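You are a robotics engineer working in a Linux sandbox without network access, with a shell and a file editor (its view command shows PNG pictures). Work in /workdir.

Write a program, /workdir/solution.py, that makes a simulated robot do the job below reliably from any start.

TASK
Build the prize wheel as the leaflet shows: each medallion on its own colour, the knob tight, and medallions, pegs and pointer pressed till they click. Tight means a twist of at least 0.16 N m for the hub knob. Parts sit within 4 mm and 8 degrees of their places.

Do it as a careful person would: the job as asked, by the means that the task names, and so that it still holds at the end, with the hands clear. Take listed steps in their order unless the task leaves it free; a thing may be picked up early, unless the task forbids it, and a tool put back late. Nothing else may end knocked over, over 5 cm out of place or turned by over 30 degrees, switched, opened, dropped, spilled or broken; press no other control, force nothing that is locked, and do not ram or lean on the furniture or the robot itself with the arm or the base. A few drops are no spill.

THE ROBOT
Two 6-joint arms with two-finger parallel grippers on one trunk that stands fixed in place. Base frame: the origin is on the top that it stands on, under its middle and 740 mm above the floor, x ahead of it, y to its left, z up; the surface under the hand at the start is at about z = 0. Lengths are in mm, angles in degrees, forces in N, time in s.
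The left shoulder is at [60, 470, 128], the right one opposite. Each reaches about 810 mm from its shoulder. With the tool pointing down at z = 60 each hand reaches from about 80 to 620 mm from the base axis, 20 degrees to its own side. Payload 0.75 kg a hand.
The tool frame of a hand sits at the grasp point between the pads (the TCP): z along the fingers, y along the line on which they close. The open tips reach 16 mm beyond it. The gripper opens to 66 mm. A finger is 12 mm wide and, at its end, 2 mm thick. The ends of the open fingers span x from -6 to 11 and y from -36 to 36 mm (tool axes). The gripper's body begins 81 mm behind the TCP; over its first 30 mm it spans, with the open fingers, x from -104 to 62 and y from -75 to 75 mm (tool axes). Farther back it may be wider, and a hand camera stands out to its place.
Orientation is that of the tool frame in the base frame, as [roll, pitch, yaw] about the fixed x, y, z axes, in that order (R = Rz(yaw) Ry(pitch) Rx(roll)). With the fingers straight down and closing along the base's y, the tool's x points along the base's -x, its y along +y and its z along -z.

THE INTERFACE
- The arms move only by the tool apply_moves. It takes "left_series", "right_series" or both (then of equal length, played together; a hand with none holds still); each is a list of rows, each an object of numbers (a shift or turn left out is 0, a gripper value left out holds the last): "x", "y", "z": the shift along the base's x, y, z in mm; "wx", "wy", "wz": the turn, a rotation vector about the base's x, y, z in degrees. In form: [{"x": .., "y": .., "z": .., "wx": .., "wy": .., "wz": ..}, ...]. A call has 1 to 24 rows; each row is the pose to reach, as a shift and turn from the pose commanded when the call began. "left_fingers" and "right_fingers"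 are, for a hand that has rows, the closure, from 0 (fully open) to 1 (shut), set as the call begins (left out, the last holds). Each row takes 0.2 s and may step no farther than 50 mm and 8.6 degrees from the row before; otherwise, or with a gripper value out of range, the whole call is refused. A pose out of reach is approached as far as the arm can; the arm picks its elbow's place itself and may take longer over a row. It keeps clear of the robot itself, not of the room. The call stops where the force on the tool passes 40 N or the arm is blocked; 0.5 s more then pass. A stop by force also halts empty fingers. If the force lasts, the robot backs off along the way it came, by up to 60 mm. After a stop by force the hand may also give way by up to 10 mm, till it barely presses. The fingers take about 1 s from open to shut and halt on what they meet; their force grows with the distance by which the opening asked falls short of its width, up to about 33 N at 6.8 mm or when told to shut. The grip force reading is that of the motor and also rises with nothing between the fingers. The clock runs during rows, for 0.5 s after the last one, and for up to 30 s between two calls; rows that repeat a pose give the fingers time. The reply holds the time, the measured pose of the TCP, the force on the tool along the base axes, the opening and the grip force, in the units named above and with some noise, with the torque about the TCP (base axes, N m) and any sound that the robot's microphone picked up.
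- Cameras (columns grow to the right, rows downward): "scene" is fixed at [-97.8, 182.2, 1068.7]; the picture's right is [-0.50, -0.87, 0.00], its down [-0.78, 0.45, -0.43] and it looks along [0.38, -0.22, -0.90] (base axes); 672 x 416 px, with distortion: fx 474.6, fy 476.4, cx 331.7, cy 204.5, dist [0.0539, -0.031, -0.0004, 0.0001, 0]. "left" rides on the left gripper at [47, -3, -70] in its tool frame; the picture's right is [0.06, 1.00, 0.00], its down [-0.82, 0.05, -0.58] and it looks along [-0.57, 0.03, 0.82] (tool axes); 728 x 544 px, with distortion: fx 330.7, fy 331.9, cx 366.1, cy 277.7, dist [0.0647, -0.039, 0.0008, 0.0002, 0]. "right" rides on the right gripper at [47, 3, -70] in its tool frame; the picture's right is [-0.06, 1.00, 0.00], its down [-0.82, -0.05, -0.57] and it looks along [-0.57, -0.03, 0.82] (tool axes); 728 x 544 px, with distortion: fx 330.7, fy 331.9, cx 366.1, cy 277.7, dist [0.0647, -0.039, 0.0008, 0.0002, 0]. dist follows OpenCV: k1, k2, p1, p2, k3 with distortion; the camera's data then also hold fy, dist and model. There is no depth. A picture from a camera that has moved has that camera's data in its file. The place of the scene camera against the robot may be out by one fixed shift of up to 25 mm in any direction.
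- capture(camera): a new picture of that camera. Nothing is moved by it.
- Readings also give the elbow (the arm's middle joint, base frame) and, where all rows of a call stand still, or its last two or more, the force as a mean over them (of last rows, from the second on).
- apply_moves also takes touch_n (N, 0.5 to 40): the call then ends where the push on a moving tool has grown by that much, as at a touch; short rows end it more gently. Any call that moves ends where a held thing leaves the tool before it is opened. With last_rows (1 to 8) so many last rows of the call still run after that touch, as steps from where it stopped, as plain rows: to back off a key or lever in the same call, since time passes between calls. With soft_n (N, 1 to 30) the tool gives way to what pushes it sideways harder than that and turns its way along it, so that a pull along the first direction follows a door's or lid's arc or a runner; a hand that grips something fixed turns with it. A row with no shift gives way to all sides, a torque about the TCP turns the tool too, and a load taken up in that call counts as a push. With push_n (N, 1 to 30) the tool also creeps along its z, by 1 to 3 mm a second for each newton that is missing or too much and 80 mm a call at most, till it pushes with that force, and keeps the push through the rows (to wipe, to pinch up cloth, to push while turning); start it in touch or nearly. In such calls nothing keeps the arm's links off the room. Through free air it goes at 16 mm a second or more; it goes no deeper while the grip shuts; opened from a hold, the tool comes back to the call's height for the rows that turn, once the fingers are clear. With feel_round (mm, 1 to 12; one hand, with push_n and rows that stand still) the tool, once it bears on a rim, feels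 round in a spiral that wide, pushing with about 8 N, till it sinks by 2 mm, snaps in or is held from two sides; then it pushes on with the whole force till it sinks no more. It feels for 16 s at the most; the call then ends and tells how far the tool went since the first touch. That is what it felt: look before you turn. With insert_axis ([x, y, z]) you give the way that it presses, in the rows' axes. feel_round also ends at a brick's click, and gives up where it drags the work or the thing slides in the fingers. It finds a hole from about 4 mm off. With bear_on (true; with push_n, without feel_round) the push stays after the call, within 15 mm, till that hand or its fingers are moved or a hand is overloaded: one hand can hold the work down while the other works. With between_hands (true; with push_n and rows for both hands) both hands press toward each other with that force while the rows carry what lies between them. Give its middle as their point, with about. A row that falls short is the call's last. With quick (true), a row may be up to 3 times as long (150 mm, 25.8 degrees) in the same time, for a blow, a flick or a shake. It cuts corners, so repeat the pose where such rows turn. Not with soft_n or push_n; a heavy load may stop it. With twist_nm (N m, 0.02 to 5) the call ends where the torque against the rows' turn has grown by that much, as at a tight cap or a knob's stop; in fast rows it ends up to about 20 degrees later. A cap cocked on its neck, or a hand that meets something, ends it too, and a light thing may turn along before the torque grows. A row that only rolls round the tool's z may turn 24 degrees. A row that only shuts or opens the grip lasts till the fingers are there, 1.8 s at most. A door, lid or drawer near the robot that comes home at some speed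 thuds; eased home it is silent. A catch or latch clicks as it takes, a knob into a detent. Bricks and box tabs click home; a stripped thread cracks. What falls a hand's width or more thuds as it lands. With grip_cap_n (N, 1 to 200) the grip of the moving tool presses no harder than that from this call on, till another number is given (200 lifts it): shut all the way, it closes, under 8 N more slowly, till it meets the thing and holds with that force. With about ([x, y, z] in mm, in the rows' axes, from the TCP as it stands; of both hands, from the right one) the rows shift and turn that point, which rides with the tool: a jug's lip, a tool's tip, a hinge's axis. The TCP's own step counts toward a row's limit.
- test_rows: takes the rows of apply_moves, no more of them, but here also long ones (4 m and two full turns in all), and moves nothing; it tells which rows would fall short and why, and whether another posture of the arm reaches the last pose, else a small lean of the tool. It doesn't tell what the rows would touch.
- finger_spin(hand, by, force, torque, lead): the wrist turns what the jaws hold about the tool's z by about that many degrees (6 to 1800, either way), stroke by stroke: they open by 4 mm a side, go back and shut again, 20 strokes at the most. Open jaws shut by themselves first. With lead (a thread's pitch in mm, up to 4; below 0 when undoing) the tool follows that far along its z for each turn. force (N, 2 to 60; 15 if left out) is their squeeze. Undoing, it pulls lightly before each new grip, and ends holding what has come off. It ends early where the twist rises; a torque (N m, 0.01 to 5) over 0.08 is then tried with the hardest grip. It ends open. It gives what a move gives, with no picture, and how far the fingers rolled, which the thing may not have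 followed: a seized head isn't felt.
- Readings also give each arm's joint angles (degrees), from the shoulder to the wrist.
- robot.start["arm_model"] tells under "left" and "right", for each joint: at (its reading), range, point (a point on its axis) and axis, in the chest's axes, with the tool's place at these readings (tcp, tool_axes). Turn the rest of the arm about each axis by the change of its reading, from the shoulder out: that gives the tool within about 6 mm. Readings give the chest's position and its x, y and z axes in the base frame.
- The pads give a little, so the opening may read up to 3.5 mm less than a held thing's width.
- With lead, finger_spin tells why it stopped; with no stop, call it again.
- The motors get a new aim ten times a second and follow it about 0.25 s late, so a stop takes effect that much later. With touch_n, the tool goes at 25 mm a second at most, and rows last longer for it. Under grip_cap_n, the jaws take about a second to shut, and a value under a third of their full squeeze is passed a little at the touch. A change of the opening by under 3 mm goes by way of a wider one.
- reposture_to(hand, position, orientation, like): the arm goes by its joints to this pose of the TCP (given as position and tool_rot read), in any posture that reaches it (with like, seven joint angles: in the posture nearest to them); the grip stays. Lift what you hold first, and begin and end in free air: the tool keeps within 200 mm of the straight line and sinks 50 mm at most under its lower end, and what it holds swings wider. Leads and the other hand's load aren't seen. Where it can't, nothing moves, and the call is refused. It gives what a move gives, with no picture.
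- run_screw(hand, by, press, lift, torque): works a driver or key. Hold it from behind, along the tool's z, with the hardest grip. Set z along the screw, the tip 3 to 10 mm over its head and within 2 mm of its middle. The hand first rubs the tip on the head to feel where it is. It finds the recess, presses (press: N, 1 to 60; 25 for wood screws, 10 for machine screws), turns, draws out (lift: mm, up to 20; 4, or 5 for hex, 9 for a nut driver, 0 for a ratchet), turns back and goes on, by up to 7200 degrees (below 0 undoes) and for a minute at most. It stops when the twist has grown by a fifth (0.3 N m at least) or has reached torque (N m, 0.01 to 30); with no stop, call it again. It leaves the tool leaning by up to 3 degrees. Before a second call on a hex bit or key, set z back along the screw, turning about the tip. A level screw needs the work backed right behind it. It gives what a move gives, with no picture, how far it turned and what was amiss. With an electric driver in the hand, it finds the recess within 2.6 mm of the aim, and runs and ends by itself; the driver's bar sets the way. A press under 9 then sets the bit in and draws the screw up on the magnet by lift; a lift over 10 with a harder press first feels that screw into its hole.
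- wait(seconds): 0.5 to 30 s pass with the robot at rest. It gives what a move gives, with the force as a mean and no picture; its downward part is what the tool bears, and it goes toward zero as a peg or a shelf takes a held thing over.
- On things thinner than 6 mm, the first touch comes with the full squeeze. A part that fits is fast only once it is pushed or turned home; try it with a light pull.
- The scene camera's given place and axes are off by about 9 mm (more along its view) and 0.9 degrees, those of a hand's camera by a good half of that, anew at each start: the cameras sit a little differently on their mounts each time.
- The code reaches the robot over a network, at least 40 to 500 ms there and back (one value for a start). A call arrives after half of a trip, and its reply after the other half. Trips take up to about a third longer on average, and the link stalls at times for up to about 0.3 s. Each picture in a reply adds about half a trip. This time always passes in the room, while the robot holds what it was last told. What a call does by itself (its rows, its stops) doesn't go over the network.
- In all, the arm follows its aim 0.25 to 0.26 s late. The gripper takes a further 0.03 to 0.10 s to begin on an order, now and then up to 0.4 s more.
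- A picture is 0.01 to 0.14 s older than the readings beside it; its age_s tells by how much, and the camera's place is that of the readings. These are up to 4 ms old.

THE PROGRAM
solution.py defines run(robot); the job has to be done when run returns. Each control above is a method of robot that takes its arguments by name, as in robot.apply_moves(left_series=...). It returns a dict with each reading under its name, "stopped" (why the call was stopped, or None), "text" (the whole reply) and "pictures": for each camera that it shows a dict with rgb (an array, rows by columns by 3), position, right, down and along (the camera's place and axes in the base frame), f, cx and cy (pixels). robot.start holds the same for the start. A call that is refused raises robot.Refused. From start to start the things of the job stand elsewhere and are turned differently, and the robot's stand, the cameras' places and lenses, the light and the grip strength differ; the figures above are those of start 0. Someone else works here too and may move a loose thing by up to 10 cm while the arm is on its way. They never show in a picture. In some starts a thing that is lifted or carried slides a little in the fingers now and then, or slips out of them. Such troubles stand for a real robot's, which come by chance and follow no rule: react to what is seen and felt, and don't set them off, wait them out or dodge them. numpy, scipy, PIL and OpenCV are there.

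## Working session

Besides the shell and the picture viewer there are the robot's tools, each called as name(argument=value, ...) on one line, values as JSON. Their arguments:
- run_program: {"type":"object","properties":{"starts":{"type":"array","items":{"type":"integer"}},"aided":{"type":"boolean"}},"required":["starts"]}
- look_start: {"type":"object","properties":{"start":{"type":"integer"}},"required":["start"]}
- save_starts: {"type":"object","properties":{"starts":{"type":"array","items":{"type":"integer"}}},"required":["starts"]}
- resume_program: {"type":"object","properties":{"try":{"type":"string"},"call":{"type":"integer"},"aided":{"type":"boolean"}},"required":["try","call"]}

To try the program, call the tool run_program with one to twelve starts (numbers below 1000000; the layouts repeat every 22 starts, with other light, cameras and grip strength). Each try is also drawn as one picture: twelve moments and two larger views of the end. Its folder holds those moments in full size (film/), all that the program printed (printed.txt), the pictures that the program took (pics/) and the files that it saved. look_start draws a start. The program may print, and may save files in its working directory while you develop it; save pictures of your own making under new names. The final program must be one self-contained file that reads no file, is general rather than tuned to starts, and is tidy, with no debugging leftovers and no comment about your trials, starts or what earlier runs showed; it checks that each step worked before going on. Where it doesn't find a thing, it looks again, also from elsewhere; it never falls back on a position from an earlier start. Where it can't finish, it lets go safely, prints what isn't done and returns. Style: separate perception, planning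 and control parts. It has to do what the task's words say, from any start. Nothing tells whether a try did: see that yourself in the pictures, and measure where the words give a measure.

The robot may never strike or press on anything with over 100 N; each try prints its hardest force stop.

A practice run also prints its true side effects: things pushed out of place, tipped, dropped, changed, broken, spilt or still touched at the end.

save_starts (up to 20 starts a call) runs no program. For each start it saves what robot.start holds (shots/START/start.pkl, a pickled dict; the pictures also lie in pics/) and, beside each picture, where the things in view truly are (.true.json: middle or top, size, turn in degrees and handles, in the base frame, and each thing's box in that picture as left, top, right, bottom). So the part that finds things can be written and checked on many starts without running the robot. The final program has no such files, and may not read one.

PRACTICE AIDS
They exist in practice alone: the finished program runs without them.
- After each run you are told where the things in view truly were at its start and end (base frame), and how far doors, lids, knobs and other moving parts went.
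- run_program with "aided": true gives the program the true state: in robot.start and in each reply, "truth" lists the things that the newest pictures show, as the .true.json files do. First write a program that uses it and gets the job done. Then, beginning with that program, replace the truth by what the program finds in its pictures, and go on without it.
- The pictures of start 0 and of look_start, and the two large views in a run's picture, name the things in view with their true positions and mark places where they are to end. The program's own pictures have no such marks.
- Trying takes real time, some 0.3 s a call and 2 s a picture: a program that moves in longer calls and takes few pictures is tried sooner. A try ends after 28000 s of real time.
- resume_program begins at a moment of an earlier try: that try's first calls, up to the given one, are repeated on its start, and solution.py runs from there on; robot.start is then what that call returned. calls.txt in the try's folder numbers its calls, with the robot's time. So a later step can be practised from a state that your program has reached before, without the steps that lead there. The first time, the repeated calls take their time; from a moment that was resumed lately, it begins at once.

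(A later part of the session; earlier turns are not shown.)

```bash
cd /workdir && cat src/i_job.py
```

```text
# =============================================================================================
# Control, second part: the job.
# =============================================================================================

class Job:
    PATIENCE = 12  # setbacks that are borne for one part
    TIGHT = .2  # N m beyond the twist of the freely running knob
    THREAD = 1.3  # mm that the knob sinks in one turn

    def __init__(self, robot):
        self.robot, self.seeds = robot, itertools.count()
        self.arms = [Arm(robot, "left"), Arm(robot, "right")]
        self.bench = self.scene = self.hold = None

    # ----- Getting about -----

    def travel(self, arm, joints, **options):
        """Takes an arm to a posture, with the other one out of its way."""
        for other in self.arms:
            if other is not arm and joints is not arm.rest:
                self.park(other)
        if self.hold and self.hold.arm is arm:
            arm.travel(joints, self.bench.space([self.hold.part]), self.hold.load)
            self.check_hold()
        else:
            arm.travel(joints, self.bench.space(), **options)

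    def park(self, *arms):
        for arm in arms:
            if not arm.parked:
                self.travel(arm, arm.rest)

    def reach(self, arm, tool, **options):
        self.travel(arm, arm.posture(tool), **options)
        arm.settle(tool)

    def check_hold(self):
        if not self.hold.firm:
            raise Setback(f"the {self.hold.part.shape.name} is not in the hand")

    # ----- Looking -----

    def look(self, arm):
        view = arm.look()
        if self.hold and self.hold.arm is arm:
            self.check_hold()
            self.hold.sight(arm.mask(view) if self.hold.part.shape is WHEEL else view)
        return arm.mask(view)

    def overview(self):
        view = View(self.robot.capture(camera="scene")["pictures"]["scene"])
        view.rig = self.scene = self.scene or SceneRig(view)
        view.pose = self.scene.camera(None)
        trace("look", None, view)  # DEV
        return view

    def visit(self, arm, postures):
        """Pictures from each of the postures."""
        for joints in tour(arm.joints, postures):
            self.reach(arm, arm.linkage.tool(joints), opening=WIDE_OPEN)
            yield arm.look()

    def sweep(self, area, on_top):
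        """Each arm with its pictures of its share of an area; of the base too if `on_top`."""
        space, cells = self.bench.space(), self.bench.floor(area.cells(25).reshape(-1, 3))
        cells = cells[(space.distance(cells + 75 * UP) > 15) & ((cells[:, 2] < 5) | on_top)] + 10 * UP
        nearer = np.argmin(length(cells[:, None] - self.bench.shoulders), 1)
        for index, arm in sorted(enumerate(self.arms), key=lambda pair: pair[1].parked):
            if np.mean(nearer == index) > .12:
                for view in self.visit(arm, cover(arm.rig, cells[nearer == index], space, next(self.seeds))):
                    yield arm, view

    def orient(self):
        """Calibrates the cameras and arms on the large things, and finds the small parts."""
        def learn(arm, view):
            if arm not in seated and calibration.sight_fingers(view, arm.opening):
                seated.append(arm)
            views.append(arm.mask(view))
            for mark in sorted(marks, key=lambda mark: length(mark.frame[:3, 3] - view.eye)):
                if length(mark.frame[:3, 3] - view.eye) < 520:
                    calibration.sight(view, mark)
            for thing, mark in zip(bench.large, marks):
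                bench.move(thing, mark.frame)

        calibration, seated, views, self.scene = Calibration(), [], [], None
        for arm in self.arms:
            arm.follow(joint_line(arm.linkage, arm.joints, arm.rest))
            arm.rig = calibration.add(HandRig(arm.linkage, arm.rig.given))
        before = self.overview()
        marks = calibration.begin(before)
        bench = self.bench = Bench([Thing(mark.shape, mark.guess) for mark in marks],
                                   np.array([arm.linkage.shoulder for arm in self.arms]))
        for arm, beside in zip(self.arms, (bench.wheel, bench.tray)):
            for distances, count in (((340, 400), 1), ((200, 300), 3)):
                postures = [joints for thing in (beside, bench.base) for joints in vantages(
                    arm.rig, [thing.frame[:3, 3]], bench.space(), distances, count, next(self.seeds))]
                for view in self.visit(arm, postures):
                    learn(arm, view)
        for arm, view in self.sweep(bench.scatter, False):
            learn(arm, view)
        for view in [before, *views]:
            view.pose = view.rig.camera(view.joints)
        if bench.review(before) | self.review():
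            raise Setback("something was moved during the calibration")
        bench.take_stock(views, bench.scatter)

    def review(self):
        """Checks from above that the large things lie where they did. Tells if one was moved."""
        self.park(*self.arms)
        return self.bench.review(self.overview(), self.hold and self.hold.part)

    def survey(self, area):
        self.bench.take_stock([arm.mask(view) for arm, view in self.sweep(area, True)], area)

    def find(self, seats):
        """The part to fit next, looked for ever more widely if none is known."""
        def rank(part):
            way = min(length(seat.frame[:3, 3] - part.middle) for seat in seats if seat.kind is part.shape)
            return part.score < .55, part.frame[2, 2] < .9, way

        for area in (self.bench.scatter, Area(np.array([280, 0, 0]), 360, 620), None):
            parts = [part for part in self.bench.parts if any(seat.kind is part.shape for seat in seats)]
            if parts:
                return min(parts, key=rank)
            if area:
                self.survey(area)
        raise Setback(f"no {seats[0].kind.name} is to be seen")

    def miss(self, part, spot):
        """Looks for a part that is not where it should be."""
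        if part is self.bench.wheel:
            part.frame = level(self.bench.floor(spot[None])[0], heading(part.frame[:, 0]))
        else:
            self.bench.candidates.remove(part)
        if part.score > .5:
            self.review()
            if part is not self.bench.wheel:
                self.survey(Area(spot, 135, 135))

    # ----- Handling -----

    def pick(self, part, grasp):
        arm, kind = grasp.arm, part.shape
        self.reach(arm, shifted(grasp.tool, UP * HOVER), opening=grasp.opening)
        floor = np.r_[part.middle[:2], carry(part.frame, kind.corners)[:, 2].min()]
        estimate, planned = examined(self.look(arm), part, floor), replace(part)
        if not estimate:
            self.miss(part, part.middle)
            raise Setback(f"the {kind.name} is not where it was seen")
        for attempt in range(3):
            part.frame = estimate.frame
            goal = brought(grasp.tool, planned.frame, part.frame, kind)
            if length(part.middle - planned.middle) > 7 or length(gap(goal, grasp.tool)[3:]) > 14:
                raise Setback(f"the {kind.name} lies otherwise than it seemed to")
            standoff = max(5.5 - lowest(grasp.tool, grasp.opening) + floor[2], 0)
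            poised = shifted(goal, UP * standoff)
            if attempt and length((arm.tip - carry(poised, GRIP)) * [1, 1, .5]) < 1.5:
                break
            if not attempt:
                arm.glide(shifted(poised, 2 * UP), 9)
            arm.settle(poised, 1)
            estimate = estimate.loosened(arm.tool, WOBBLE).refined(self.look(arm), kind)
            trace("closer", part, estimate)  # DEV
            if estimate.share < .15:
                raise Setback(f"the {kind.name} is not between the fingers")
        if arm.tip[2] > carry(goal, GRIP)[2] + 1:
            arm.sink(arm.tip[2] - carry(goal, GRIP)[2], 1.5, 3)
        arm.grip()
        self.hold = Hold(part, grasp, inverse(arm.tool) @ estimate.frame)
        self.check_hold()
        arm.rise(HOVER)
        self.check_hold()

    def set_down(self, leg):
        """Sets the held part on a free spot."""
        hold, arm = self.hold, self.hold.arm
        self.reach(arm, shifted(leg.give.tool, UP * HOVER))
        self.look(arm)
        goal = hold.bringing(leg.give.tool, leg.stop.frame)
        arm.glide(arm.over(goal, STANDOFF + 2), 9)
        arm.settle(arm.over(goal, STANDOFF), 2)
        arm.sink(arm.tip[2] - carry(goal, GRIP)[2] + 2.5, 1, STANDOFF - 3)
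        self.let_go(leg.give.opening)

    def let_go(self, opening):
        hold, arm = self.hold, self.hold.arm
        self.check_hold()
        hold.part.frame, self.hold = arm.tool @ hold.frame, None
        arm.release(opening)
        arm.rise(HOVER)

    def sight_seat(self, leg):
        """Goes to the lookout over a seat and returns the seat's estimate."""
        seat, arm = leg.stop.seat, leg.give.arm
        self.reach(arm, lookout(leg.give.tool, seat))
        target = seat.sighted(self.look(arm), seat.expected())
        if not target.share:
            self.review()
            raise Setback(f"the seat of the {seat.kind.name} is not where it was")
        self.bench.move(seat.holder, target.frame @ inverse(seat.place))
        return target

    def line_up(self, leg, target, bias):
        """Poises the held part over its seat. Returns the seat's estimate and the tool's pose
        with the part home."""
        seat, hold, arm = leg.stop.seat, self.hold, self.hold.arm
        for attempt in range(4):
            home = hold.bringing(leg.give.tool, shifted(target.frame, bias))
            poised = arm.over(shifted(home, UP * seat.entry), seat.lead + STANDOFF)
            way = carry(poised, hold.frame[:3, 3]) - carry(arm.tool, hold.frame[:3, 3])
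            trace("line_up", hold, target, way)  # DEV
            if attempt == 3 or length(way * [1, 1, .2]) < 1 and length(gap(poised, arm.tool)[3:]) < 3:
                return target, home
            if length(way) > 6 or length(gap(poised, arm.tool)[3:]) > 3:
                arm.glide(shifted(poised, 3 * UP), 10)
            arm.settle(poised, .75, hold.frame[:3, 3])
            target = seat.sighted(self.look(arm), target)

    def insert(self, leg, target):
        """Fits the held part in its seat."""
        seat, part, arm = leg.stop.seat, self.hold.part, self.hold.arm
        for attempt, aside in enumerate((0, 0, 1.3, -1.3)):
            target, home = self.line_up(leg, target, unit(arm.tool[:3, 0] * [1, 1, 0]) * aside)
            height = carry(home, GRIP)[2]
            finish = self.press if seat.clicks else self.screw if seat.kind is KNOB else self.slide
            if finish(arm, seat, home, arm.tip[2] - height - seat.entry, attempt):
                self.let_go(leg.give.opening)
                if not seat.clicks and seat.kind is not KNOB:
                    self.confirm(arm, part, target)
                return self.bench.fill(seat, part)
            arm.relax()
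            arm.rise(height + seat.entry + seat.lead + STANDOFF + 10 - arm.tip[2])
            arm.settle(arm.tool)
            target = seat.sighted(self.look(arm), target.loosened(seat.holder.frame, 1.5, 1.5, .1, .1, .1, 2))
        raise Setback(f"the {seat.kind.name} does not go in")

    @staticmethod
    def press(arm, seat, home, air, attempt):
        """Presses a part till it clicks; harder only once it has begun to go in."""
        left = arm.sink(air + seat.entry + 6, 12 + 2 * attempt, air - 2)
        if not arm.clicked and 2 < left < 9:
            arm.sink(left, 22)
        return arm.clicked

    @staticmethod
    def slide(arm, seat, home, air, attempt):
        """Starts a part gently on its pin and, if it goes on, lowers it all the way."""
        if arm.sink(air + 8, 3 + attempt, air - seat.lead - 2) > 3:
            return False
        arm.glide(shifted(home, 4 * UP), 5)
        arm.sink(max(arm.tip[2] - carry(home, GRIP)[2], 0) + 1.5, 2.5)
        return True

    def screw(self, arm, seat, home, air, attempt):
        """Starts the knob on its thread and turns it, stroke by stroke, till it is tight."""
        if arm.sink(air + 5, 2.5, air - 2) < 1:
            return False
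        running, turned_by = [], 0
        for stroke in range(12):
            while arm.readings[5] < 145:
                begun = arm.readings[5]
                if not arm.twist(min(155 - begun, 108), 12 if 0 < stroke < 4 else 6, twist_nm=self.TIGHT):
                    running.append(arm.torque)
                elif not stroke:
                    return False
                else:
                    arm.twist(12, 1)
                    if arm.torque - np.median(running) > self.TIGHT:
                        print(f"knob twisted with {arm.torque - np.median(running):.2f} N m")
                        return True
                turned_by += arm.readings[5] - begun
            if not stroke and arm.sink(-9, 2.5) < 3:
                return False
            arm.release(2 * KNOB.radius + 16)
            anew = arm.posture(shifted(home, UP * max(seat.entry - self.THREAD * turned_by / 360, 0)))
            anew[5] = -152
            arm.twist(anew[5] - arm.joints[5], 20)
            arm.settle(arm.linkage.tool(anew), 1.2)
            arm.grip()
            self.check_hold()
        raise Setback("the knob does not get tight")

    def confirm(self, arm, part, target):
        """Makes sure with a picture that a part lies on its seat."""
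        turn = heading(part.frame[:, 0]) - heading(target.frame[:, 0])
        guess = target.at(level((0, 0, 0), turn)).loosened(target.frame, 2, 2, 2, 1, 1, 3)
        seen = guess.refined(self.look(arm), part.shape, 10)
        trace("confirm", part, seen, guess)  # DEV
        if seen.share < .25 or length(gap(seen.frame, guess.frame)[:3]) > 4.5:
            self.miss(part, part.middle)
            raise Setback(f"the {part.shape.name} does not lie on its seat")
        if part is self.bench.wheel:
            part.frame = level([*seen.frame[:2, 3], 34], heading(seen.frame[:, 0]))

    def turn_wheel(self, aim, tolerance):
        """Turns the wheel to a heading by a medallion, with the open fingers as a fork."""
        def remaining(arm=None):
            if arm:
                seat = self.bench.handles[0]
                target = seat.sighted(self.look(arm), seat.expected())
                if not target.share:
                    self.review()
                    raise Setback("the wheel is not where it was")
                self.bench.move(wheel, target.frame @ inverse(seat.place))
            return wrap(aim - heading(wheel.frame[:, 0]))

        wheel = self.bench.wheel
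        if abs(remaining()) > tolerance:
            free = [arm for arm in self.arms if not self.hold or arm is not self.hold.arm]
            turn = remaining()
            arm, place = fork(self.bench, free, turn)
            self.reach(arm, shifted(wheel.frame @ place, UP * HOVER), opening=FORK)
            turn += wrap(remaining(arm) - turn) + 2.5 * np.sign(turn)
            arm.glide(shifted(wheel.frame @ place, 2 * UP), 9)
            arm.settle(wheel.frame @ place, 2)
            arm.follow([arm.posture(wheel.frame @ level((0, 0, 0), angle) @ place)
                        for angle in np.linspace(0, turn, int(abs(turn) / 6) + 4)], opening=31)
            arm.release(FORK)
            arm.rise(HOVER)
            if abs(remaining(arm)) > tolerance:
                raise Setback("the wheel did not follow the fingers")

    # ----- The sequence -----

    def carry_on(self, part, seats, setbacks):
        """Brings a part one leg nearer to a seat, or into it."""
        leg, turn = Planner(self.bench, self.arms, part, seats, self.hold, setbacks).next_leg()
        trace("leg", part, leg, turn)  # DEV
        if turn:
            return self.turn_wheel(heading(self.bench.wheel.frame[:, 0]) + turn, min(abs(turn) / 2, 12))
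        target = None
        if part.shape is WHEEL and leg.stop.seat:  # the wheel in the hand hides the axle
            target = leg.stop.seat.expected() if self.hold else self.sight_seat(leg)
        if not self.hold:
            self.pick(part, leg.take)
        if target:
            self.reach(leg.give.arm, lookout(leg.give.tool, leg.stop.seat))
            self.look(leg.give.arm)
        if leg.stop.seat:
            self.insert(leg, target or self.sight_seat(leg))
        else:
            self.set_down(leg)

    def recover(self):
        """Brings the hands clear after a setback, and looks for a part that has got away."""
        lost = self.hold if self.hold and not self.hold.firm else None
        if lost:
            self.hold, spot = None, lost.arm.tip
            lost.arm.release(max(lost.grasp.opening, lost.arm.opening + 8))
        for arm in self.arms:
            height = 100 + (self.hold.part.shape.pinch if self.hold else 0)
            if arm.tip[2] < height:
                arm.relax()
                arm.rise(height - arm.tip[2])
        if lost:
            self.miss(lost.part, spot)

    def persist(self, action):
        """Repeats an action, which is told the number of setbacks so far, till it says it is done."""
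        setbacks = troubled = 0
        for _ in range(2 * self.PATIENCE):
            try:
                if troubled:
                    self.recover()
                troubled = False
                if action(setbacks):
                    return
            except (Setback, self.robot.Refused) as setback:
                print("setback:", setback)
                trace("setback", setback)  # DEV
                setbacks, troubled = setbacks + 1, True
                if setbacks == self.PATIENCE:
                    break
        raise Setback("too many setbacks")

    def fit_one(self, seats):
        """Fills one of the seats."""
        def advance(setbacks):
            nonlocal part
            if part not in self.bench.candidates or setbacks % 4 == 3 and not self.hold:
                part = self.find(seats)
            self.carry_on(part, [seat for seat in seats if seat.kind is part.shape], setbacks)
            return any(seat.filled for seat in seats)

        part = None
        self.persist(advance)

    def build(self):
        if not self.bench:  # DEV
            self.persist(lambda setbacks: self.orient() or True)
        for step in self.bench.steps:
            while empty := [seat for seat in step if not seat.filled]:
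                trace("checkpoint", self, empty)  # DEV
                self.fit_one(empty)
            if step[0].kind is KNOB:  # the wheel may have turned along
                self.persist(lambda setbacks: self.review() or True)
            if step[0].kind is PEG:
                self.persist(lambda setbacks: self.turn_wheel(
                    heading(self.bench.base.frame[:, 0]), 3 + setbacks / 2) or True)
        self.park(*self.arms)
```

```bash
cd /workdir && cat dev/hook.py dev/x5.py dev/x6.py dev/build.sh dev/ed.py dev/lg.sh dev/lc.sh dev/mv.py dev/pv.py; ls runs | tail -30; du -sh runs; df -h /workdir | tail -1
```

```text
# ---------------- DEV ----------------
import pickle, time, os, traceback, resource
np.set_printoptions(suppress=True,precision=2,linewidth=220)
VIEWS=[]; FITS=[]; T0=time.time(); LOGF=None
def log(*a):
    global LOGF
    LOGF=LOGF or open('log.txt','w'); print(*a,file=LOGF,flush=True)
def r1(x): return str(np.round(np.asarray(x,float),1).tolist()).replace(',','')
STD=('clock','left_','right_','chest','left joints','right joints')
class Halt(BaseException): pass
class Spy:
    def __init__(s,robot): s.r=robot; s.start=robot.start; s.Refused=robot.Refused; s.n=0; s.truth=robot.start.get('truth'); s.t=0; s.all=list(s.truth or []); s.start0={k:v for k,v in robot.start.items() if k!='pictures'}; s.clock=0
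    def __getattr__(s,k):
        def f(**a):
            if os.path.exists('/workdir/HALT'): raise Halt()
            t=time.time(); s.n+=1; r=getattr(s.r,k)(**a); s.t+=time.time()-t
            if r.get('truth'): s.truth=r['truth']
            if k=='capture': s.pic=r['pictures'][a['camera']]; log(f'#{s.n} capture',a['camera']); return r
            side=a.get('hand') or ('left' if 'left_series' in a else 'right'); s.clock=r.get('clock',s.clock)
            o={x[-7:]:(np.round(y,2).tolist() if not isinstance(y,str) else y) for x,y in a.items() if 'series' not in x}
            ex=[l for l in r['text'].split('\n') if l and not l.startswith(STD+('stops so',))]; ex=[l[:70] for l in ex]
            if side+'_position' in r: log(f'#{s.n}',side[0],len(a.get(side+'_series',[])),o or '','t',r['clock'],r1(r[side+'_position']),'f',r1(r[side+'_wrist_force']),'tq',r[side+'_torque'][2],'op',r[side+'_opening'],ex or '')
            else: log(f'#{s.n}',k,r['text'])
            return r
        return f
def true_of(kind,frame):
    c=carry(frame,UP*kind.height/2+[20*(kind is POINTER),0,0]); L=[t for t in SPY.truth or [] if t['name'].endswith(kind.name)]
    if not L: return ''
    t=min(L,key=lambda t:length(t['centre']-c)); return 'ERR %s tilt %d/%d'%(r1(c-t['centre']),np.degrees(np.arccos(np.clip(frame[2,2],-1,1))),t['tilt'])
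def keep(tag,kind,est): FITS.append((SPY.n,tag,kind.name,est.frame,est.share))
def trace(tag,*a):
    if tag=='sight': sh,g,f,d=a; log('   sight',type(sh).__name__,'doubt %.1f m %.0f sh %.2f'%(d,f.matched,f.share),r1(gap(f.frame,g)))
    elif tag=='fingers': log('   fingers %.2f'%a[1].share)
    elif tag=='follow': arm,q=a; log('      miss',r1(gap(arm.tool,arm.linkage.tool(q))[:3]),'q',q.round(0))
    elif tag=='play': pass
    elif tag=='look':
        arm,v=a; v.n=SPY.n; VIEWS.append(dict(n=SPY.n,pic={k:x for k,x in SPY.pic.items() if k!='rgb'},side=arm and arm.side,joints=v.joints,opening=arm and arm.opening,pose=v.pose,mount=arm and arm.rig.mount,truth=SPY.truth))
    elif tag=='guide': k,v,g,p=a; keep(tag,k,g); log('   guide',k.name,'%.2f'%g.share,r1(gap(g.frame,p.frame)[:3]))
    elif tag=='examined': p,v,sc,e=a; keep(tag,p.shape,e); log('  EXAM %.2f %.2f'%(sc,e.share),r1(gap(e.frame,p.frame)),true_of(p.shape,e.frame))
    elif tag=='closer': p,e=a; keep(tag,p.shape,e); log('  CLOSER %.2f'%e.share,r1(gap(e.frame,p.frame)),true_of(p.shape,e.frame))
    elif tag=='confirm': p,e,g=a; keep(tag,p.shape,e); log('  CONFIRM %.2f'%e.share,r1(gap(e.frame,g.frame)),true_of(p.shape,e.frame))
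    elif tag=='hold':
        h,v,s1,s2=a; k=h.part.shape; keep('seated',k,s1); keep('slipped',k,s2); I=inverse(h.arm.tool); FITS.append((SPY.n,'guess',k.name,h.arm.tool@h.guess,0))
        log('  HOLD %.2f'%s1.share,r1(gap(I@s1.frame,h.guess)[:5]),'%.2f'%s2.share,r1(gap(I@s2.frame,h.guess)[:5]),true_of(k,s1.frame))
    elif tag=='line_up': h,t,w=a; log('  LINE way',r1(w),'target',r1(t.frame[:3,3]),'sh %.2f'%t.share)
    elif tag=='leg':
        p,l,t=a; log('LEG #%d'%SPY.n,p.shape.name,r1(p.middle),'up %.1f cost %.1f'%(p.frame[2,2],l.cost),l.take.key,'op',l.take.opening,l.give.opening,'seat' if l.stop.seat else 'stage %.1f'%l.stop.frame[2,2],r1(l.stop.frame[:3,3]),'turn %.0f'%t)
    elif tag=='checkpoint':
        checkpoint(a[0],a[1][0].kind.name)
        if a[1][0].kind is BEARING:
            for p in a[0].bench.candidates: log('  PART',p.shape.name,'%.2f'%p.score,r1(p.middle),'up %.1f'%p.frame[2,2],'' if p in a[0].bench.parts else 'spare')
        if UNTIL and UNTIL(a[0]): raise Halt()
    elif tag=='setback':
        log('SETBACK #%d'%SPY.n,a[0]); SB.append(SPY.n); print('   at',SPY.n)
        if len(SB)>=MAXSB: raise Halt()
    elif tag=='sink': log('      sink left %.1f push %.1f'%a)
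    elif tag=='settle': log('      settle',r1(a[0]))
    else: log('  ',tag,*a)
RESUME=None; UNTIL=None; SB=[]; MAXSB=12
class _P(pickle.Pickler):
    def persistent_id(s,o):
        if isinstance(o,Spy): return 'SPY'
        return s.names.get(id(o))
class _U(pickle.Unpickler):
    def persistent_load(s,n): return eval(n,globals())
def checkpoint(job,name=''):
    G=globals(); me=Job.__module__
    with open(f'ck{SPY.n}.pkl','wb') as f:
        p=_P(f); p.names={id(v):k for k,v in G.items() if k not in('job','SPY') and ((isinstance(v,type) or callable(v)) and getattr(v,'__module__',0)==me or type(v).__module__==me)}
        for i,m in enumerate(MEDALLIONS): p.names[id(m)]=f'MEDALLIONS[{i}]'
        p.dump((job,SPY.all,SPY.start0))
    log('CHECKPOINT',SPY.n,name,'real %.0f cpu %.0f'%(time.time()-T0,time.process_time()))
def main(job): job.build()
def run(robot):
    global SPY,job
    SPY=Spy(robot); job=None
    try:
        if RESUME:
            job,SPY.all,SPY.start0=_U(open('/workdir/runs/%s/ck%d.pkl'%RESUME[:2],'rb')).load(); SPY.n=RESUME[-1]
        else: job=Job(SPY)
        main(job); print('DONE')
    except Halt: print('HALTED')
    except Exception: log(traceback.format_exc()); print(traceback.format_exc()[-700:])
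    finally:
        print('calls',SPY.n,'real %.0f robot %.0f cpu %.0f mem %d'%(time.time()-T0,SPY.t,time.process_time(),resource.getrusage(0).ru_maxrss/1000))
        checkpoint(job,'end')
        pickle.dump(dict(views=VIEWS,fits=FITS,start=SPY.start0,rigs={a.side:(a.rig.given,a.rig.values) for a in job.arms},marks={}),open('log.pkl','wb'))
MAXSB=8
def main(job):
    R=job.arms[1]; out={}
    print([k for k in SPY.r.capture(camera='right')])
    q=R.linkage.solve(pose(R.linkage.shoulder*[1,1,0]+polar(600,0,120),hand_axes(0,20)))
    R.follow(joint_line(R.linkage,R.joints,q)); R.shake(R.order(q))
    def go(k,rows,**o):
        r=SPY.r.apply_moves(right_series=rows,**o); out.setdefault(k,[]).append(np.r_[r['right_position'],r['right_wrist_force'],r['clock']])
    for i in range(10): go('zero',[{'x':0}]*3)
    for i in range(10): go('tiny',[{'z':.01*(-1)**i}]*3)
    for i in range(10): go('one',[{'z':1*(-1)**i}]*3)
    for i in range(10): go('one1',[{'z':1*(-1)**i}])
    for i in range(10): go('back',[{'z':3},{'z':0},{'z':0},{'z':0}])
    for i in range(10): go('touch',[{'z':1*(-1)**i}]*3,touch_n=30)
    for i in range(10): go('long',[{'z':1*(-1)**i}]*12)
    for i in range(10): go('zero2',[{'x':0}]*3)
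    pickle.dump(out,open('d.pkl','wb'))
#!/bin/sh
cd /workdir; cat src/*.py dev/hook.py "$@" > solution.py; python3 -c "import solution"
import glob
def sub(old,new,count=1):
    hits=[(f,open(f).read()) for f in sorted(glob.glob('/workdir/src/*.py'))+['/workdir/dev/hook.py']]
    hits=[(f,s) for f,s in hits if old in s]
    n=sum(s.count(old) for f,s in hits)
    assert n==count, (n,old[:80])
    for f,s in hits: open(f,'w').write(s.replace(old,new))
def block(first,until,new):
    """replace from `first` up to (not including) `until`"""
    hits=[(f,open(f).read()) for f in sorted(glob.glob('/workdir/src/*.py'))+['/workdir/dev/hook.py']]
    hits=[(f,s) for f,s in hits if first in s]; assert len(hits)==1 and hits[0][1].count(first)==1,(len(hits),first)
    f,s=hits[0]; a=s.index(first); b=s.index(until,a+len(first)) if until else len(s)
    open(f,'w').write(s[:a]+new+s[b:])
#!/bin/sh
# lg.sh run from to [grep -v patterns]
f=$(ls -d /workdir/runs/$1* | head -1)/log.txt
awk -v a=$2 -v b=$3 '/^#[0-9]/{n=substr($1,2)+0} n>=a&&n<=b' $f | grep -v -E "capture|${4:-xxxx}" | sed -e 's/  */ /g; s/\[ /[/g; s/\.0\]/]/g; s/\.0 / /g; s/\. / /g' | sed "s/\['stops so far[^']*'\]//" | tr '\n' '~' | sed 's/~ \(settle\|miss\|sink\)/ \1/g' | tr '~' '\n' | cut -c1-260
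#!/bin/sh
# compact log: lc.sh run from to [exclude]
/workdir/dev/lg.sh $1 $2 $3 "PART|${4:-xxxx}" | sed -E -e 's/ t [0-9.]+ / /; s/ q \[[^]]*\]//; s/ tq [-0-9.]+//; s/^#[0-9]+ [lr] [0-9]+ .* settle /s/; s/ op [0-9.]+ +(sink|miss)/ \1/; s/sink left/L/; s/push/P/; s/\{.fingers.: /F/; s/^(#[0-9]+ [lr] [0-9]+) .*miss.*/\1 go/' | tr '\n' '~' | sed -E 's/~s\[/ s[/g; s/~ (guide|LINE|sight)/ \1/g' | tr '~' '\n' | cut -c1-330
exec(open('dev/env.py').read())
# things that jump between looks
for d in sys.argv[1:]:
    R=rec(d); last={}
    for m in R.meta:
        for t in m['truth'] or []:
            n=t['name']; c=np.array(t['centre'])
            if 'peg' in n: continue
            if n in last and length(c-last[n][1])>5 and abs(c[2]-last[n][1][2])<2 and c[2]<48+100*(n=='leaflet'): print(d,n,last[n],'->',m['n'],c,t['yaw'])
            last[n]=(m['n'],c,t['yaw'])
exec(open('dev/env.py').read())
# pv.py cols scale run:n ...
ims=[]
for sp in sys.argv[3:]:
    d,n=sp.split(':'); v=rec(d).view(int(n)); s=float(sys.argv[2])
    im=cv2.resize(v.rgb[::-1,::-1,::-1],(int(728*s),int(544*s)),interpolation=cv2.INTER_AREA); ims.append(label(np.uint8(255*(im/255.)**.8),sp))
sheet(ims,int(sys.argv[1]))
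018_start0
019_start0
020_start0
021_start0
022_start0
023_start0
024_start0
025_start0
026_start0
027_start0
028_start0
029_start0
029_start21
030_start0
030_start21
030_start9
031_start0
031_start21
031_start9
032_start0
032_start2
032_start21
033_start2
034_start0
035_start0
035_start1
035_start10
035_start2
035_start21
035_start6
1.9G	runs
/dev/vda        252G  3.5G   78G   5% /
```

```bash
cd /workdir && cp -r src dev/src_v2 && ls runs/035_start21 | head -30; grep -n "out of reach" runs/035_start21/*.txt | cut -c1-600 | head -8; dev/lg.sh 035_start21 500 520 | cut -c1-240; cat dev/env.py
```

```text
calls.txt
ck142.pkl
ck172.pkl
ck220.pkl
ck331.pkl
ck388.pkl
ck415.pkl
ck442.pkl
ck463.pkl
ck509.pkl
ck544.pkl
film
film.png
log.pkl
log.txt
pics
printed.txt
solution.py
runs/035_start21/log.txt:1097:#511 r 6 {'fingers': 0.27} t 1193.8 [189.3 -407.3 97.3] f [0.6 0.3 4.1] tq 0.02 op 48.3 ["right hand out of reach, approached as far as the arm can: row 6 (row 6: the arm would meet the robot's body; short by 24.0 mm and 0.0 degrees)"]
runs/035_start21/log.txt:1103:#514 r 8  t 1198.8 [187.8 -407.1 96.3] f [3.0 0.2 2.4] tq 0.0 op 48.3 ["right hand out of reach, approached as far as the arm can: row 2 (row 2: the arm would meet the robot's body; short by 9.0 mm and 0.0 degrees)"]
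runs/035_start21/log.txt:1109:#517 r 24 {'fingers': 0.27} t 1206.9 [175.7 -412.0 88.9] f [-0.1 0.6 3.8] tq -0.04 op 48.3 ["right hand out of reach, approached as far as the arm can: row 20 (row 20: the arm would meet the robot's body; short by 2.0 mm and 7.0 degrees)"]
runs/035_start21/log.txt:1110:#518 r 18 {'fingers': 0.27} t 1208.1 [175.5 -412.0 88.8] f [-0.2 1.3 3.6] tq -0.05 op 48.3 ["right hand out of reach, approached as far as the arm can: row 1 (row 1: the arm would meet the robot's body; short by 1.0 mm and 7.0 degrees)"]
runs/035_start21/log.txt:1112:#519 r 8  t 1209.4 [175.7 -412.7 88.9] f [2.6 2.3 -3.1] tq 0.05 op 48.3 ["right hand out of reach, approached as far as the arm can: row 2 (row 2: the arm would meet the robot's body; short by 5.0 mm and 1.0 degrees)"]
runs/035_start21/log.txt:1116:#521 r 24  t 1213.9 [175.6 -414.9 88.7] f [2.3 3.7 6.8] tq -0.19 op 48.6 ["right hand out of reach, approached as far as the arm can: row 12 (row 12: the arm would meet the robot's body; short by 3.0 mm and 5.0 degrees)"]
runs/035_start21/log.txt:1122:#524 r 24 {'fingers': 0.27} t 1219.8 [174.1 -413.7 96.8] f [0.1 1.3 2.9] tq -0.06 op 48.3 ["right hand out of reach, approached as far as the arm can: row 8 (row 8: the arm would meet the robot's body; short by 2.0 mm and 9.0 degrees)"]
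runs/035_start21/log.txt:1123:#525 r 4 {'fingers': 0.27} t 1221.0 [174.6 -413.3 95.8] f [2.6 3.4 1.7] tq -0.04 op 48.3 ["right hand out of reach, approached as far as the arm can: row 1 (row 1: the arm would meet the robot's body; short by 1.0 mm and 4.0 degrees)"]
#500 r 8 t 1168.8 [201.7 44.1 81.3] f [-0.9 -0.8 -2.1] tq -0.08 op 25.3  settle [-1 -0.2 -0.1]
#501 r 8 t 1171.3 [201.8 43.9 81.8] f [-0.1 1.1 -1.4] tq 0.01 op 25.3  settle [-0.9 -0.3 0.5]
 HOLD 0.78 [-0.1 0.1 -0.6 -0 -0.2] 0.79 [-0.1 0.1 -0.8 0.1 -0.2] ERR [-0.4 2.6 0.4] tilt 0/1
 sight Wheel doubt 1 m 65 sh 0.45 [-0.2 -0.4 -0.1 -0 -0 0]
 LINE way [0.7 -0.1 -0.6] target [199 51.7 42.4] sh 0.45 sink left 20.6 push -3.7
#503 r 4 t 1174.2 [202.2 42.8 68.8] f [-2.3 -10 0] tq 0.06 op 25.3  sink left 7.4 push -1.6
#504 r 4 t 1176 [202.1 44.2 66.9] f [-1 -1.7 8.6] tq -0.07 op 25.3  sink left 5.5 push 1.8
#505 r 4 t 1177.8 [202.1 44.2 66.7] f [-0.5 -4.5 10.6] tq -0.05 op 25.3  sink left 5.3 push 4.3
#506 r 4 t 1179.5 [202.1 44.2 66.7] f [-2 -9.6 13.5] tq 0 op 25.3 ['heard: snap'] sink left 5.3 push 7.3
#507 r 2 t 1181 [202.3 44.1 66.9] f [-0.1 -1.6 -1.1] tq 0.05 op 25.3 
#508 r 4 {'fingers': 0.27} t 1183.1 [201.7 44.2 67] f [-0.2 2.7 -0.2] tq -0.06 op 48.3 ['heard: pop']
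#509 r 4 t 1184.9 [202.5 42.6 111.1] f [0.5 0.8 -5.2] tq 0.03 op 48.3  miss [0.6 -1.4 -0.9] q [75 26 78 1 58 -3.]
CHECKPOINT 509 black medallion real 1177 cpu 77
LEG #509 black medallion [185.9 -403.5 10.5] up 1 cost 0.6 ('right', 30, 0) op 48 48 seat [263 120.6 41.8] turn 0
#510 r 24 {'fingers': 0.27} t 1191.5 [211.5 -347.4 155.3] f [2.7 5.7 1.1] tq 0.11 op 48.3 
#511 r 6 {'fingers': 0.27} t 1193.8 [189.3 -407.3 97.3] f [0.6 0.3 4.1] tq 0.02 op 48.3 ["right hand out of reach, approached as far as the arm can: row 6 (row 6: the arm would meet the robot's body; short by 24 mm and 0 degrees)"] miss [3.
#512 r 8 t 1196.4 [188.9 -406.2 96.9] f [3.3 4.9 -0.1] tq -0.01 op 48.3  settle [2.9 1.5 22.1]
 EXAM 0.83 0.66 [0.6 0.1 -1 -0.2 0 -0.4] ERR [4.5 1.7 -1.5] tilt 0/0
#514 r 8 t 1198.8 [187.8 -407.1 96.3] f [3 0.2 2.4] tq 0 op 48.3 ["right hand out of reach, approached as far as the arm can: row 2 (row 2: the arm would meet the robot's body; short by 9 mm and 0 degrees)"]
SETBACK #514 the right arm was held up
#515 r 1 t 1200 [187.7 -407.1 96.2] f [0 -0.2 2.3] tq 0.01 op 48.3 
#516 r 2 t 1201.4 [186.7 -408.1 113.6] f [0.7 -1.7 -4.7] tq -0.03 op 48.3  miss [-0.9 -1 -1.2] q [47 -18 137 -13 87 156.]
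LEG #516 black medallion [186.5 -403.3 9.5] up 1 cost 0.9 ('right', 30, 0) op 48 48 seat [263 120.6 41.8] turn 0
#517 r 24 {'fingers': 0.27} t 1206.9 [175.7 -412 88.9] f [-0.1 0.6 3.8] tq -0.04 op 48.3 ["right hand out of reach, approached as far as the arm can: row 20 (row 20: the arm would meet the robot's body; short by 2 mm and 7 degrees)"]
#518 r 18 {'fingers': 0.27} t 1208.1 [175.5 -412 88.8] f [-0.2 1.3 3.6] tq -0.05 op 48.3 ["right hand out of reach, approached as far as the arm can: row 1 (row 1: the arm would meet the robot's body; short by 1 mm and 7 degrees)"] miss [-1
#519 r 8 t 1209.4 [175.7 -412.7 88.9] f [2.6 2.3 -3.1] tq 0.05 op 48.3 ["right hand out of reach, approached as far as the arm can: row 2 (row 2: the arm would meet the robot's body; short by 5 mm and 1 degrees)"] settle [-15.2 -7 18.5]
 EXAM 0.82 0.78 [0.7 0.5 0.3 -0.1 -0.7 0.6] ERR [5 2.2 -1.2] tilt 0/0
import os
os.environ['OMP_NUM_THREADS']=os.environ['OPENBLAS_NUM_THREADS']='1'
import glob,pickle,time,json,sys
for _f in sorted(glob.glob('/workdir/src/*.py')): exec(compile(open(_f).read(),_f,'exec'))
np.set_printoptions(suppress=True,precision=2,linewidth=200)
def dots(im,px,sc,col=(0,255,255),rad=1):
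    for u in px:
        if abs(u).max()<2000: cv2.circle(im,tuple(np.round(((u+.5)*sc-.5)*8).astype(int).tolist()),int(8*rad),col,-1,cv2.LINE_AA,3)
    return im
def draw(v,Ps,sc=1,im=None,col=(0,255,255),rad=1):
    if im is None: im=cv2.resize(v.rgb[:,:,::-1],None,fx=sc,fy=sc,interpolation=cv2.INTER_CUBIC if sc>1 else cv2.INTER_AREA)
    return dots(im,v.project(Ps),sc,col,rad)
def sheet(ims,cols,name='out/a.png'):
    ims=list(ims)
    while len(ims)%cols: ims.append(ims[0]*0)
    cv2.imwrite(name,np.vstack([np.hstack(ims[i:i+cols]) for i in range(0,len(ims),cols)]))
def trace(*a): pass
class Rec:
    def __init__(s,d):
        s.d=d; s.D=D=pickle.load(open(d+'/log.pkl','rb')); st=D['start']; s.marks=D['marks']; s.rigs={}
        for k,(g,v) in D['rigs'].items(): s.rigs[k]=HandRig(Linkage(st['arm_model'][k],st['chest position']),g); s.rigs[k].values[:len(v)]=v
        s.meta=D['views']; F=sorted([f for f in glob.glob(d+'/pics/*.png')],key=lambda f:int(os.path.basename(f).split('_')[0]))
        for m,f in zip(s.meta,F[-len(s.meta):] if len(F)>=len(s.meta) else F[3:]): m['file']=f
    def view(s,m,final=True):
        if not isinstance(m,dict): m=[x for x in s.meta if x['n']==m][0]
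        v=View(dict(m['pic'],rgb=cv2.imread(m['file'])[:,:,::-1].copy())); v.m=m; raw=v.pose; v.pose=m['pose']; v.n=m['n']
        if m['side']:
            v.rig=s.rigs[m['side']]; v.joints=m["joints"] if int(s.d[5:8])>32 else v.rig.linkage.sharpen(m["joints"],raw@inverse(v.rig.given))
            if final: v.pose=v.rig.camera(v.joints)
            for o in Fingers(m['opening']).sides: v.hide(carry(v.pose@inverse(v.rig.mount),o),3)
        return v
    def truth(s):
        T=[]
        for m in s.meta:
            for t in m['truth'] or []:
                if not any(t['name']==u['name'] and length(np.subtract(t['centre'],u['centre']))<4 for u in T): T.append(t)
        return T
def kind_of(t):
    n=t['name']
    for k in KINDS:
        if n.endswith(k.name): return k
def frame_of(t,flip=False):
    k=kind_of(t); c=np.array(t['centre'],float)
    if k is POINTER: return level(c+polar(20,t['yaw'])-UP*9.5,t['yaw']+180)
    A=np.eye(3)
    if t['tilt']>45: A=rot([0,0,t['yaw']+90+180*flip])@rot([0,t['tilt'],0])
    return pose(c,A)@pose(-UP*k.height/2)
def crop(v,c,half,sc,*sets):
    u=v.project(np.array([c]))[0].round().astype(int); M=np.float32([[sc,0,(half-u[0]+.5)*sc-.5],[0,sc,(half-u[1]+.5)*sc-.5]])
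    im=cv2.warpAffine(v.rgb[:,:,::-1],M,(int(2*half*sc),)*2,flags=cv2.INTER_CUBIC); im=np.uint8(255*(im/255.)**.75)
    for P,col in zip(sets,((255,255,0),(255,0,255),(0,255,0))): dots(im,v.project(P)-u+half,sc,col,.8)
    return im[::-1,::-1].copy()
def label(im,s,y=12): cv2.putText(im,s,(3,y),0,.4,(0,255,255),1); return im
_R={}
def rec(n):
    if n not in _R: _R[n]=Rec(glob.glob('runs/%s*'%n)[0] if '_' not in n else 'runs/'+n)
    return _R[n]
SURV='005_start5 005_start21 006_start1 006_start2 006_start6 006_start9 006_start10 006_start12 006_start17 006_start19'.split()
```

```bash
cd /workdir && dev/lg.sh 035_start1 355 410 | cut -c1-220; tail -5 runs/035_start2/log.txt; ls runs/035_start2
```

```text
 EXAM 0.83 0.71 [2.7 1.1 -0.2 0.1 -0.1 -0.1] ERR [7.8 -0.8 -0.7] tilt 0/0
#356 r 6 t 756 [476 -156.6 23.2] f [-0.4 1.1 3.8] tq -0.01 op 47.6  miss [-1.6 -1.1 -2.3] q [35 26 100 11 26 -18.]
#357 r 8 t 758.4 [477.4 -156.3 22.8] f [-1.2 -1.4 -0.2] tq 0.02 op 47.6  settle [-0.3 -0.7 -0.6]
 CLOSER 0.77 [0.1 0.1 0.2 0.1 -0.1 -0.2] ERR [7.9 -0.7 -0.6] tilt 0/0
#359 r 1 {'fingers': 1.0} t 760.4 [476.7 -156.7 22.8] f [-3 -0.8 0.1] tq -0.01 op 25.7 
#360 r 2 t 761.6 [476.8 -156.6 22.9] f [-1.8 -0.4 -0.1] tq -0.03 op 25.7 
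#361 r 4 t 763.2 [476.5 -156 67.6] f [0.8 0.5 -5.1] tq 0.03 op 25.7  miss [0.2 -0.3 -0.2] q [35 21 97 9 33 -16.]
#362 r 10 t 766 [365 84.8 116.8] f [-12.8 -15.2 -2.8] tq -0.13 op 25.7  miss [-2.3 0.2 -0.3] q [54 51 36 24 74 -53.]
#363 r 8 t 768.4 [366.7 85.2 117.2] f [9.5 12.1 2.5] tq -0.02 op 25.4  settle [-0.6 0.6 0.1]
 HOLD 0.80 [-0.7 -0 -0.7 0 -0.8] 0.81 [-0.6 0 -1 0.1 -0.8] ERR [4.9 -0.2 0.6] tilt 1/1
 sight Wheel doubt 7 m 129 sh 0.58 [-0.2 -1.6 1.3 0 -0.3 -0]
 LINE way [-0.2 1.9 -34.7] target [367.3 93.3 43.4] sh 0.58
#365 r 4 t 771.1 [367.9 84.9 83.4] f [-0.1 -0.7 2.6] tq -0.01 op 25.4  miss [1.4 -2.5 -2] q [55 51 41 23 69 -55.]
#366 r 8 t 773.5 [366.5 86 83.1] f [-2.9 -4 -1.2] tq 0 op 25.4  settle [0 -1.4 0.7]
#367 r 8 t 775.9 [367.4 87.9 84.1] f [4.5 5.5 0.4] tq -0.01 op 25.4  settle [1 0.7 1.7]
#368 r 8 t 778.3 [367 87.2 83] f [-7.2 -11.4 -2.1] tq 0 op 25.4  settle [0.5 -0.3 0.6]
 HOLD 0.80 [-0.4 0 -0.8 0 -0] 0.80 [-0.2 0.1 -1.4 0 -0.3] ERR [5.2 -0.6 0.4] tilt 0/1
 sight Wheel doubt 1.1 m 89 sh 0.49 [0 -0 0 0 0 0]
 LINE way [-0.5 0.6 -0.5] target [367.3 93.2 43.4] sh 0.49 sink left 20.5 push -5.5
#370 r 4 t 780.7 [366.2 87.8 69.5] f [-2.3 -3.9 4.8] tq 0.06 op 25.4  sink left 6.9 push -1.3
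#371 r 4 t 782.3 [366.6 88.6 69] f [2.8 2.7 9.6] tq 0.07 op 25.4  sink left 6.4 push 2.6
#372 r 4 t 783.9 [366.8 89.1 68.8] f [-1.1 -2 11.3] tq 0.1 op 25.4  sink left 6.2 push 5.3
#373 r 4 t 785.5 [367.1 89.6 68.7] f [-5.7 -9.8 13.6] tq -0.02 op 25.4  sink left 6 push 6.4
#374 r 4 t 787 [367.3 90 68.6] f [-2.1 -4.4 17.8] tq 0.27 op 25.4  sink left 5.9 push 8.8
#375 r 4 t 788.9 [367.4 90.6 68.6] f [-1 -2.8 20.6] tq 0.08 op 25.4  sink left 5.9 push 10.4
#376 r 4 t 790.4 [368 91.7 68.6] f [-9.5 -13 20.5] tq 0.1 op 25.4  sink left 5.9 push 10.8
#377 r 4 t 792 [368.2 92.2 68.5] f [-7 -12.4 22.8] tq 0.15 op 25.4  sink left 5.8 push 13.6 sink left 5.8 push 13.5
#378 r 4 t 793.6 [368.4 92.7 68.6] f [-10.9 -16.9 25.3] tq 0.15 op 25.4  sink left 5.9 push 13.8
#379 r 4 t 795.3 [368.6 93.2 68.5] f [-0.9 -3.7 30] tq 0.24 op 25.4  sink left 5.8 push 16.3
#380 r 4 t 796.9 [368.7 93.5 68.4] f [-11.6 -19.3 29.5] tq 0.21 op 25.4  sink left 5.7 push 18.5
#381 r 4 t 798.5 [368.7 94.2 68.4] f [-6.3 -10.3 33.5] tq 0.19 op 25.4  sink left 5.7 push 20.7
#382 r 4 t 799.8 [368.7 95.2 69.1] f [0.7 1.6 2.1] tq 0.09 op 25.4 ['stops so far: 1, the hardest at 40 N', 'stopped in row 3 (right hand): the force on the tool passed its limit at 40 N (the readings are from after the 
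SETBACK #382 stopped in row 3 (right hand): the force on the tool passed its limit at 40 N (the readings are from after the stop); the commanded pose is now the measured one
#383 r 1 t 800.8 [368.9 95.8 69.3] f [10.8 14 3.4] tq 0.02 op 25.4 
#384 r 5 t 802.6 [367.8 93.9 122.4] f [-11.5 -15.5 -3.4] tq 0.04 op 25.4  miss [-0.5 -1.8 -4.4] q [54 56 24 24 80 -49.]
LEG #384 green medallion [481.9 -148.7 10.4] up 1 cost 0.5 ('right', 30, 0) op 48 48 seat [367.3 93.3 41.8] turn 0
#385 r 2 t 804.1 [366.7 81.9 113.1] f [13.2 18.4 1.1] tq -0.04 op 25.4  miss [-0.5 -1.2 -4.1] q [54 50 37 24 74 -53.]
#386 r 8 t 806.7 [367.5 81.9 111.3] f [2.1 1.9 -2] tq -0.05 op 25.4  settle [0.3 -1.3 -5.9]
 HOLD 0.80 [-0.6 -0.1 -0.7 0.1 -0.8] 0.80 [-0.5 -0.1 -1 0.1 -0.8] ERR [5.7 0.3 0.5] tilt 0/1
 sight Wheel doubt 7 m 106 sh 0.52 [0.1 0.9 1.1 0.1 -0.3 7.2]
 LINE way [0.6 13.2 -28.9] target [368.8 101 43.2] sh 0.52
#388 r 3 t 809.1 [368.4 94.2 83.7] f [-11.5 -17.3 -1.7] tq 0.16 op 25.4  miss [0.5 -0.8 -1.5] q [55 54 35 23 72 -53.]
#389 r 8 t 811.5 [367.8 93.1 80.6] f [-6.9 -9.6 -3.2] tq 0.06 op 25.4  settle [-0.3 -2.1 -1.6]
#390 r 8 t 814.1 [369.3 95.8 86.1] f [6.3 8.6 2.3] tq 0.01 op 25.4  settle [1.5 1 4]
#391 r 8 t 816.5 [368.4 94.6 81.6] f [-2.6 -4.4 -2.7] tq 0.01 op 25.4  settle [0.5 -0.4 -0.5]
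 HOLD 0.80 [-0.3 0.1 -0.9 -0.1 -0.2] 0.81 [-0.1 0.1 -1.4 -0 -0.3] ERR [5.6 -1.2 1.2] tilt 0/0
 sight Wheel doubt 1.1 m 77 sh 0.45 [-0.2 -0.3 0.2 -0 0.1 0]
 LINE way [-0.6 0.6 0.6] target [368.7 100.7 43.3] sh 0.45 sink left 19.4 push -4.1
#393 r 4 t 818.9 [368.1 94.3 73.5] f [-0.4 -1.5 2.7] tq 0.09 op 25.4  sink left 11.2 push 2.2
#394 r 4 t 820.5 [367.6 94.2 69.3] f [-6.6 -11 4.8] tq 0.13 op 25.4  sink left 7 push 3.1
#395 r 4 t 822.1 [367.6 94.8 69.3] f [-4.1 -6.7 6.6] tq 0.11 op 25.4  sink left 7 push 4.9
#396 r 4 t 823.6 [367.9 96.3 68.8] f [1.5 1.1 11.8] tq 0.14 op 25.4  sink left 6.5 push 6.3
#397 r 4 t 825.3 [368.3 96.8 68.6] f [-6.8 -11.3 12.9] tq 0.13 op 25.4  sink left 6.2 push 6.4
#398 r 4 t 826.8 [368.7 97.6 68.6] f [-7 -11.3 15.3] tq 0.02 op 25.4  sink left 6.1 push 8.0
#399 r 4 t 828.4 [368.6 98.3 68.6] f [3 1.3 22.5] tq 0.14 op 25.4  sink left 6.2 push 10.3
#400 r 4 t 830 [369 98.8 68.4] f [6.8 5.8 25.5] tq 0.21 op 25.4  sink left 5.9 push 12.4
#401 r 4 t 831.6 [369.3 100 68.2] f [3.1 2.5 23.3] tq 0.13 op 25.4  sink left 5.8 push 11.3
#402 r 4 t 833.3 [369.3 100.4 68.1] f [7.7 7.4 27.1] tq 0.15 op 25.4  sink left 5.7 push 14.2 sink left 5.7 push 14.0
#403 r 4 t 834.9 [369.3 100.8 68.3] f [-10.2 -16.8 22.4] tq 0.05 op 25.4  sink left 5.9 push 14.9
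#404 r 4 t 836.5 [369.4 101.2 68.2] f [-4.1 -8.3 27.8] tq 0.13 op 25.4  sink left 5.8 push 16.8
#405 r 4 t 838.1 [369.4 101.4 67.7] f [-5.8 -10.2 29.7] tq 0.32 op 25.4  sink left 5.3 push 19.0
#406 r 4 t 839.7 [369.2 102.1 68] f [10.1 14.4 4] tq 0.13 op 25.4 ['stops so far: 2, the hardest at 40 N', 'stopped in row 4 (right hand): the force on the tool passed its limit at 40 N (the readings are from after the s
SETBACK #406 stopped in row 4 (right hand): the force on the tool passed its limit at 40 N (the readings are from after the stop); the commanded pose is now the measured one
#407 r 1 t 840.7 [369.2 102.2 68.1] f [10 11.3 2.8] tq 0.09 op 25.4 
#408 r 4 t 842.3 [367.6 101.4 110.1] f [-11.2 -14 -1.7] tq 0.1 op 25.4  miss [-1.2 -0.7 -4.9] q [55 59 20 23 81 -50.]
LEG #408 green medallion [481.9 -148.7 10.4] up 1 cost 1.5 ('right', 30, 0) op 48 48 stage 1 [485 -405 0] turn 0
#409 r 24 t 849.2 [495.8 -354.3 72.7] f [9.8 5.3 -2] tq -0.03 op 25.4 
#410 r 4 t 850.8 [474.3 -409.4 61] f [0.9 0.4 3.6] tq 0.04 op 25.4  miss [-0.3 -2.1 -5.1] q [21 13 110 -36 50 88.]
#762 r 4  t 1699.1 [267.4 -124.2 152.1] f [-0.1 0.4 -5.4] tq 0.08 op 41.9 
      miss [1.4 0.6 0.4] q [ 53.   7.  97.  10.  72. 112.]
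#763 r 14  t 1702.8 [256.0 -510.0 258.0] f [6.2 0.1 3.0] tq -0.12 op 41.9 
      miss [-0.3 0.8 -2.0] q [-15. -30. 112.   0.  98.  -0.]
CHECKPOINT 763 end real 2068 cpu 162
calls.txt
ck131.pkl
ck161.pkl
ck195.pkl
ck371.pkl
ck426.pkl
ck450.pkl
ck477.pkl
ck501.pkl
ck524.pkl
ck551.pkl
ck576.pkl
ck601.pkl
ck626.pkl
ck648.pkl
ck673.pkl
ck713.pkl
ck738.pkl
ck763.pkl
film
film.png
log.pkl
log.txt
pics
printed.txt
solution.py
```

```bash
cd /workdir && grep -ho "heard: [a-z ,]*" runs/*/log.txt | sort | uniq -c; grep -n "pop" runs/*/log.txt | cut -c1-200; cat runs/035_start21/printed.txt | tail -20; head -5 runs/035_start21/calls.txt
```

```text
      4 heard: pop
     35 heard: snap
runs/035_start2/log.txt:958:#448 r 2  t 1082.9 [321.8 -1.9 67.0] f [2.7 5.8 2.9] tq 0.02 op 25.0 ['heard: pop']
runs/035_start21/log.txt:826:#386 l 2  t 914.0 [180.6 147.0 66.4] f [-0.6 0.3 -1.5] tq 0.06 op 25.3 ['heard: pop']
runs/035_start21/log.txt:883:#413 r 2  t 973.2 [269.2 89.0 67.2] f [-2.7 -4.9 -1.1] tq -0.08 op 25.2 ['heard: pop']
runs/035_start21/log.txt:1091:#508 r 4 {'fingers': 0.27} t 1183.1 [201.7 44.2 67.0] f [-0.2 2.7 -0.2] tq -0.06 op 48.3 ['heard: pop']
knob twisted with 0.30 N m
setback: the red medallion is not where it was seen
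   at 351
setback: the wheel is not where it was
   at 477
setback: the right arm was held up
   at 514
setback: the right arm was held up
   at 521
setback: the right arm was held up
   at 528
setback: the right arm was held up
   at 531
setback: the right arm was held up
   at 537
setback: the right arm was held up
   at 544
HALTED
calls 544 real 1241 robot 1156 cpu 83 mem 325
1 4.8 s apply_moves
2 7.7 s apply_moves
3 8.2 s capture
4 13.5 s apply_moves
5 16.1 s apply_moves
```

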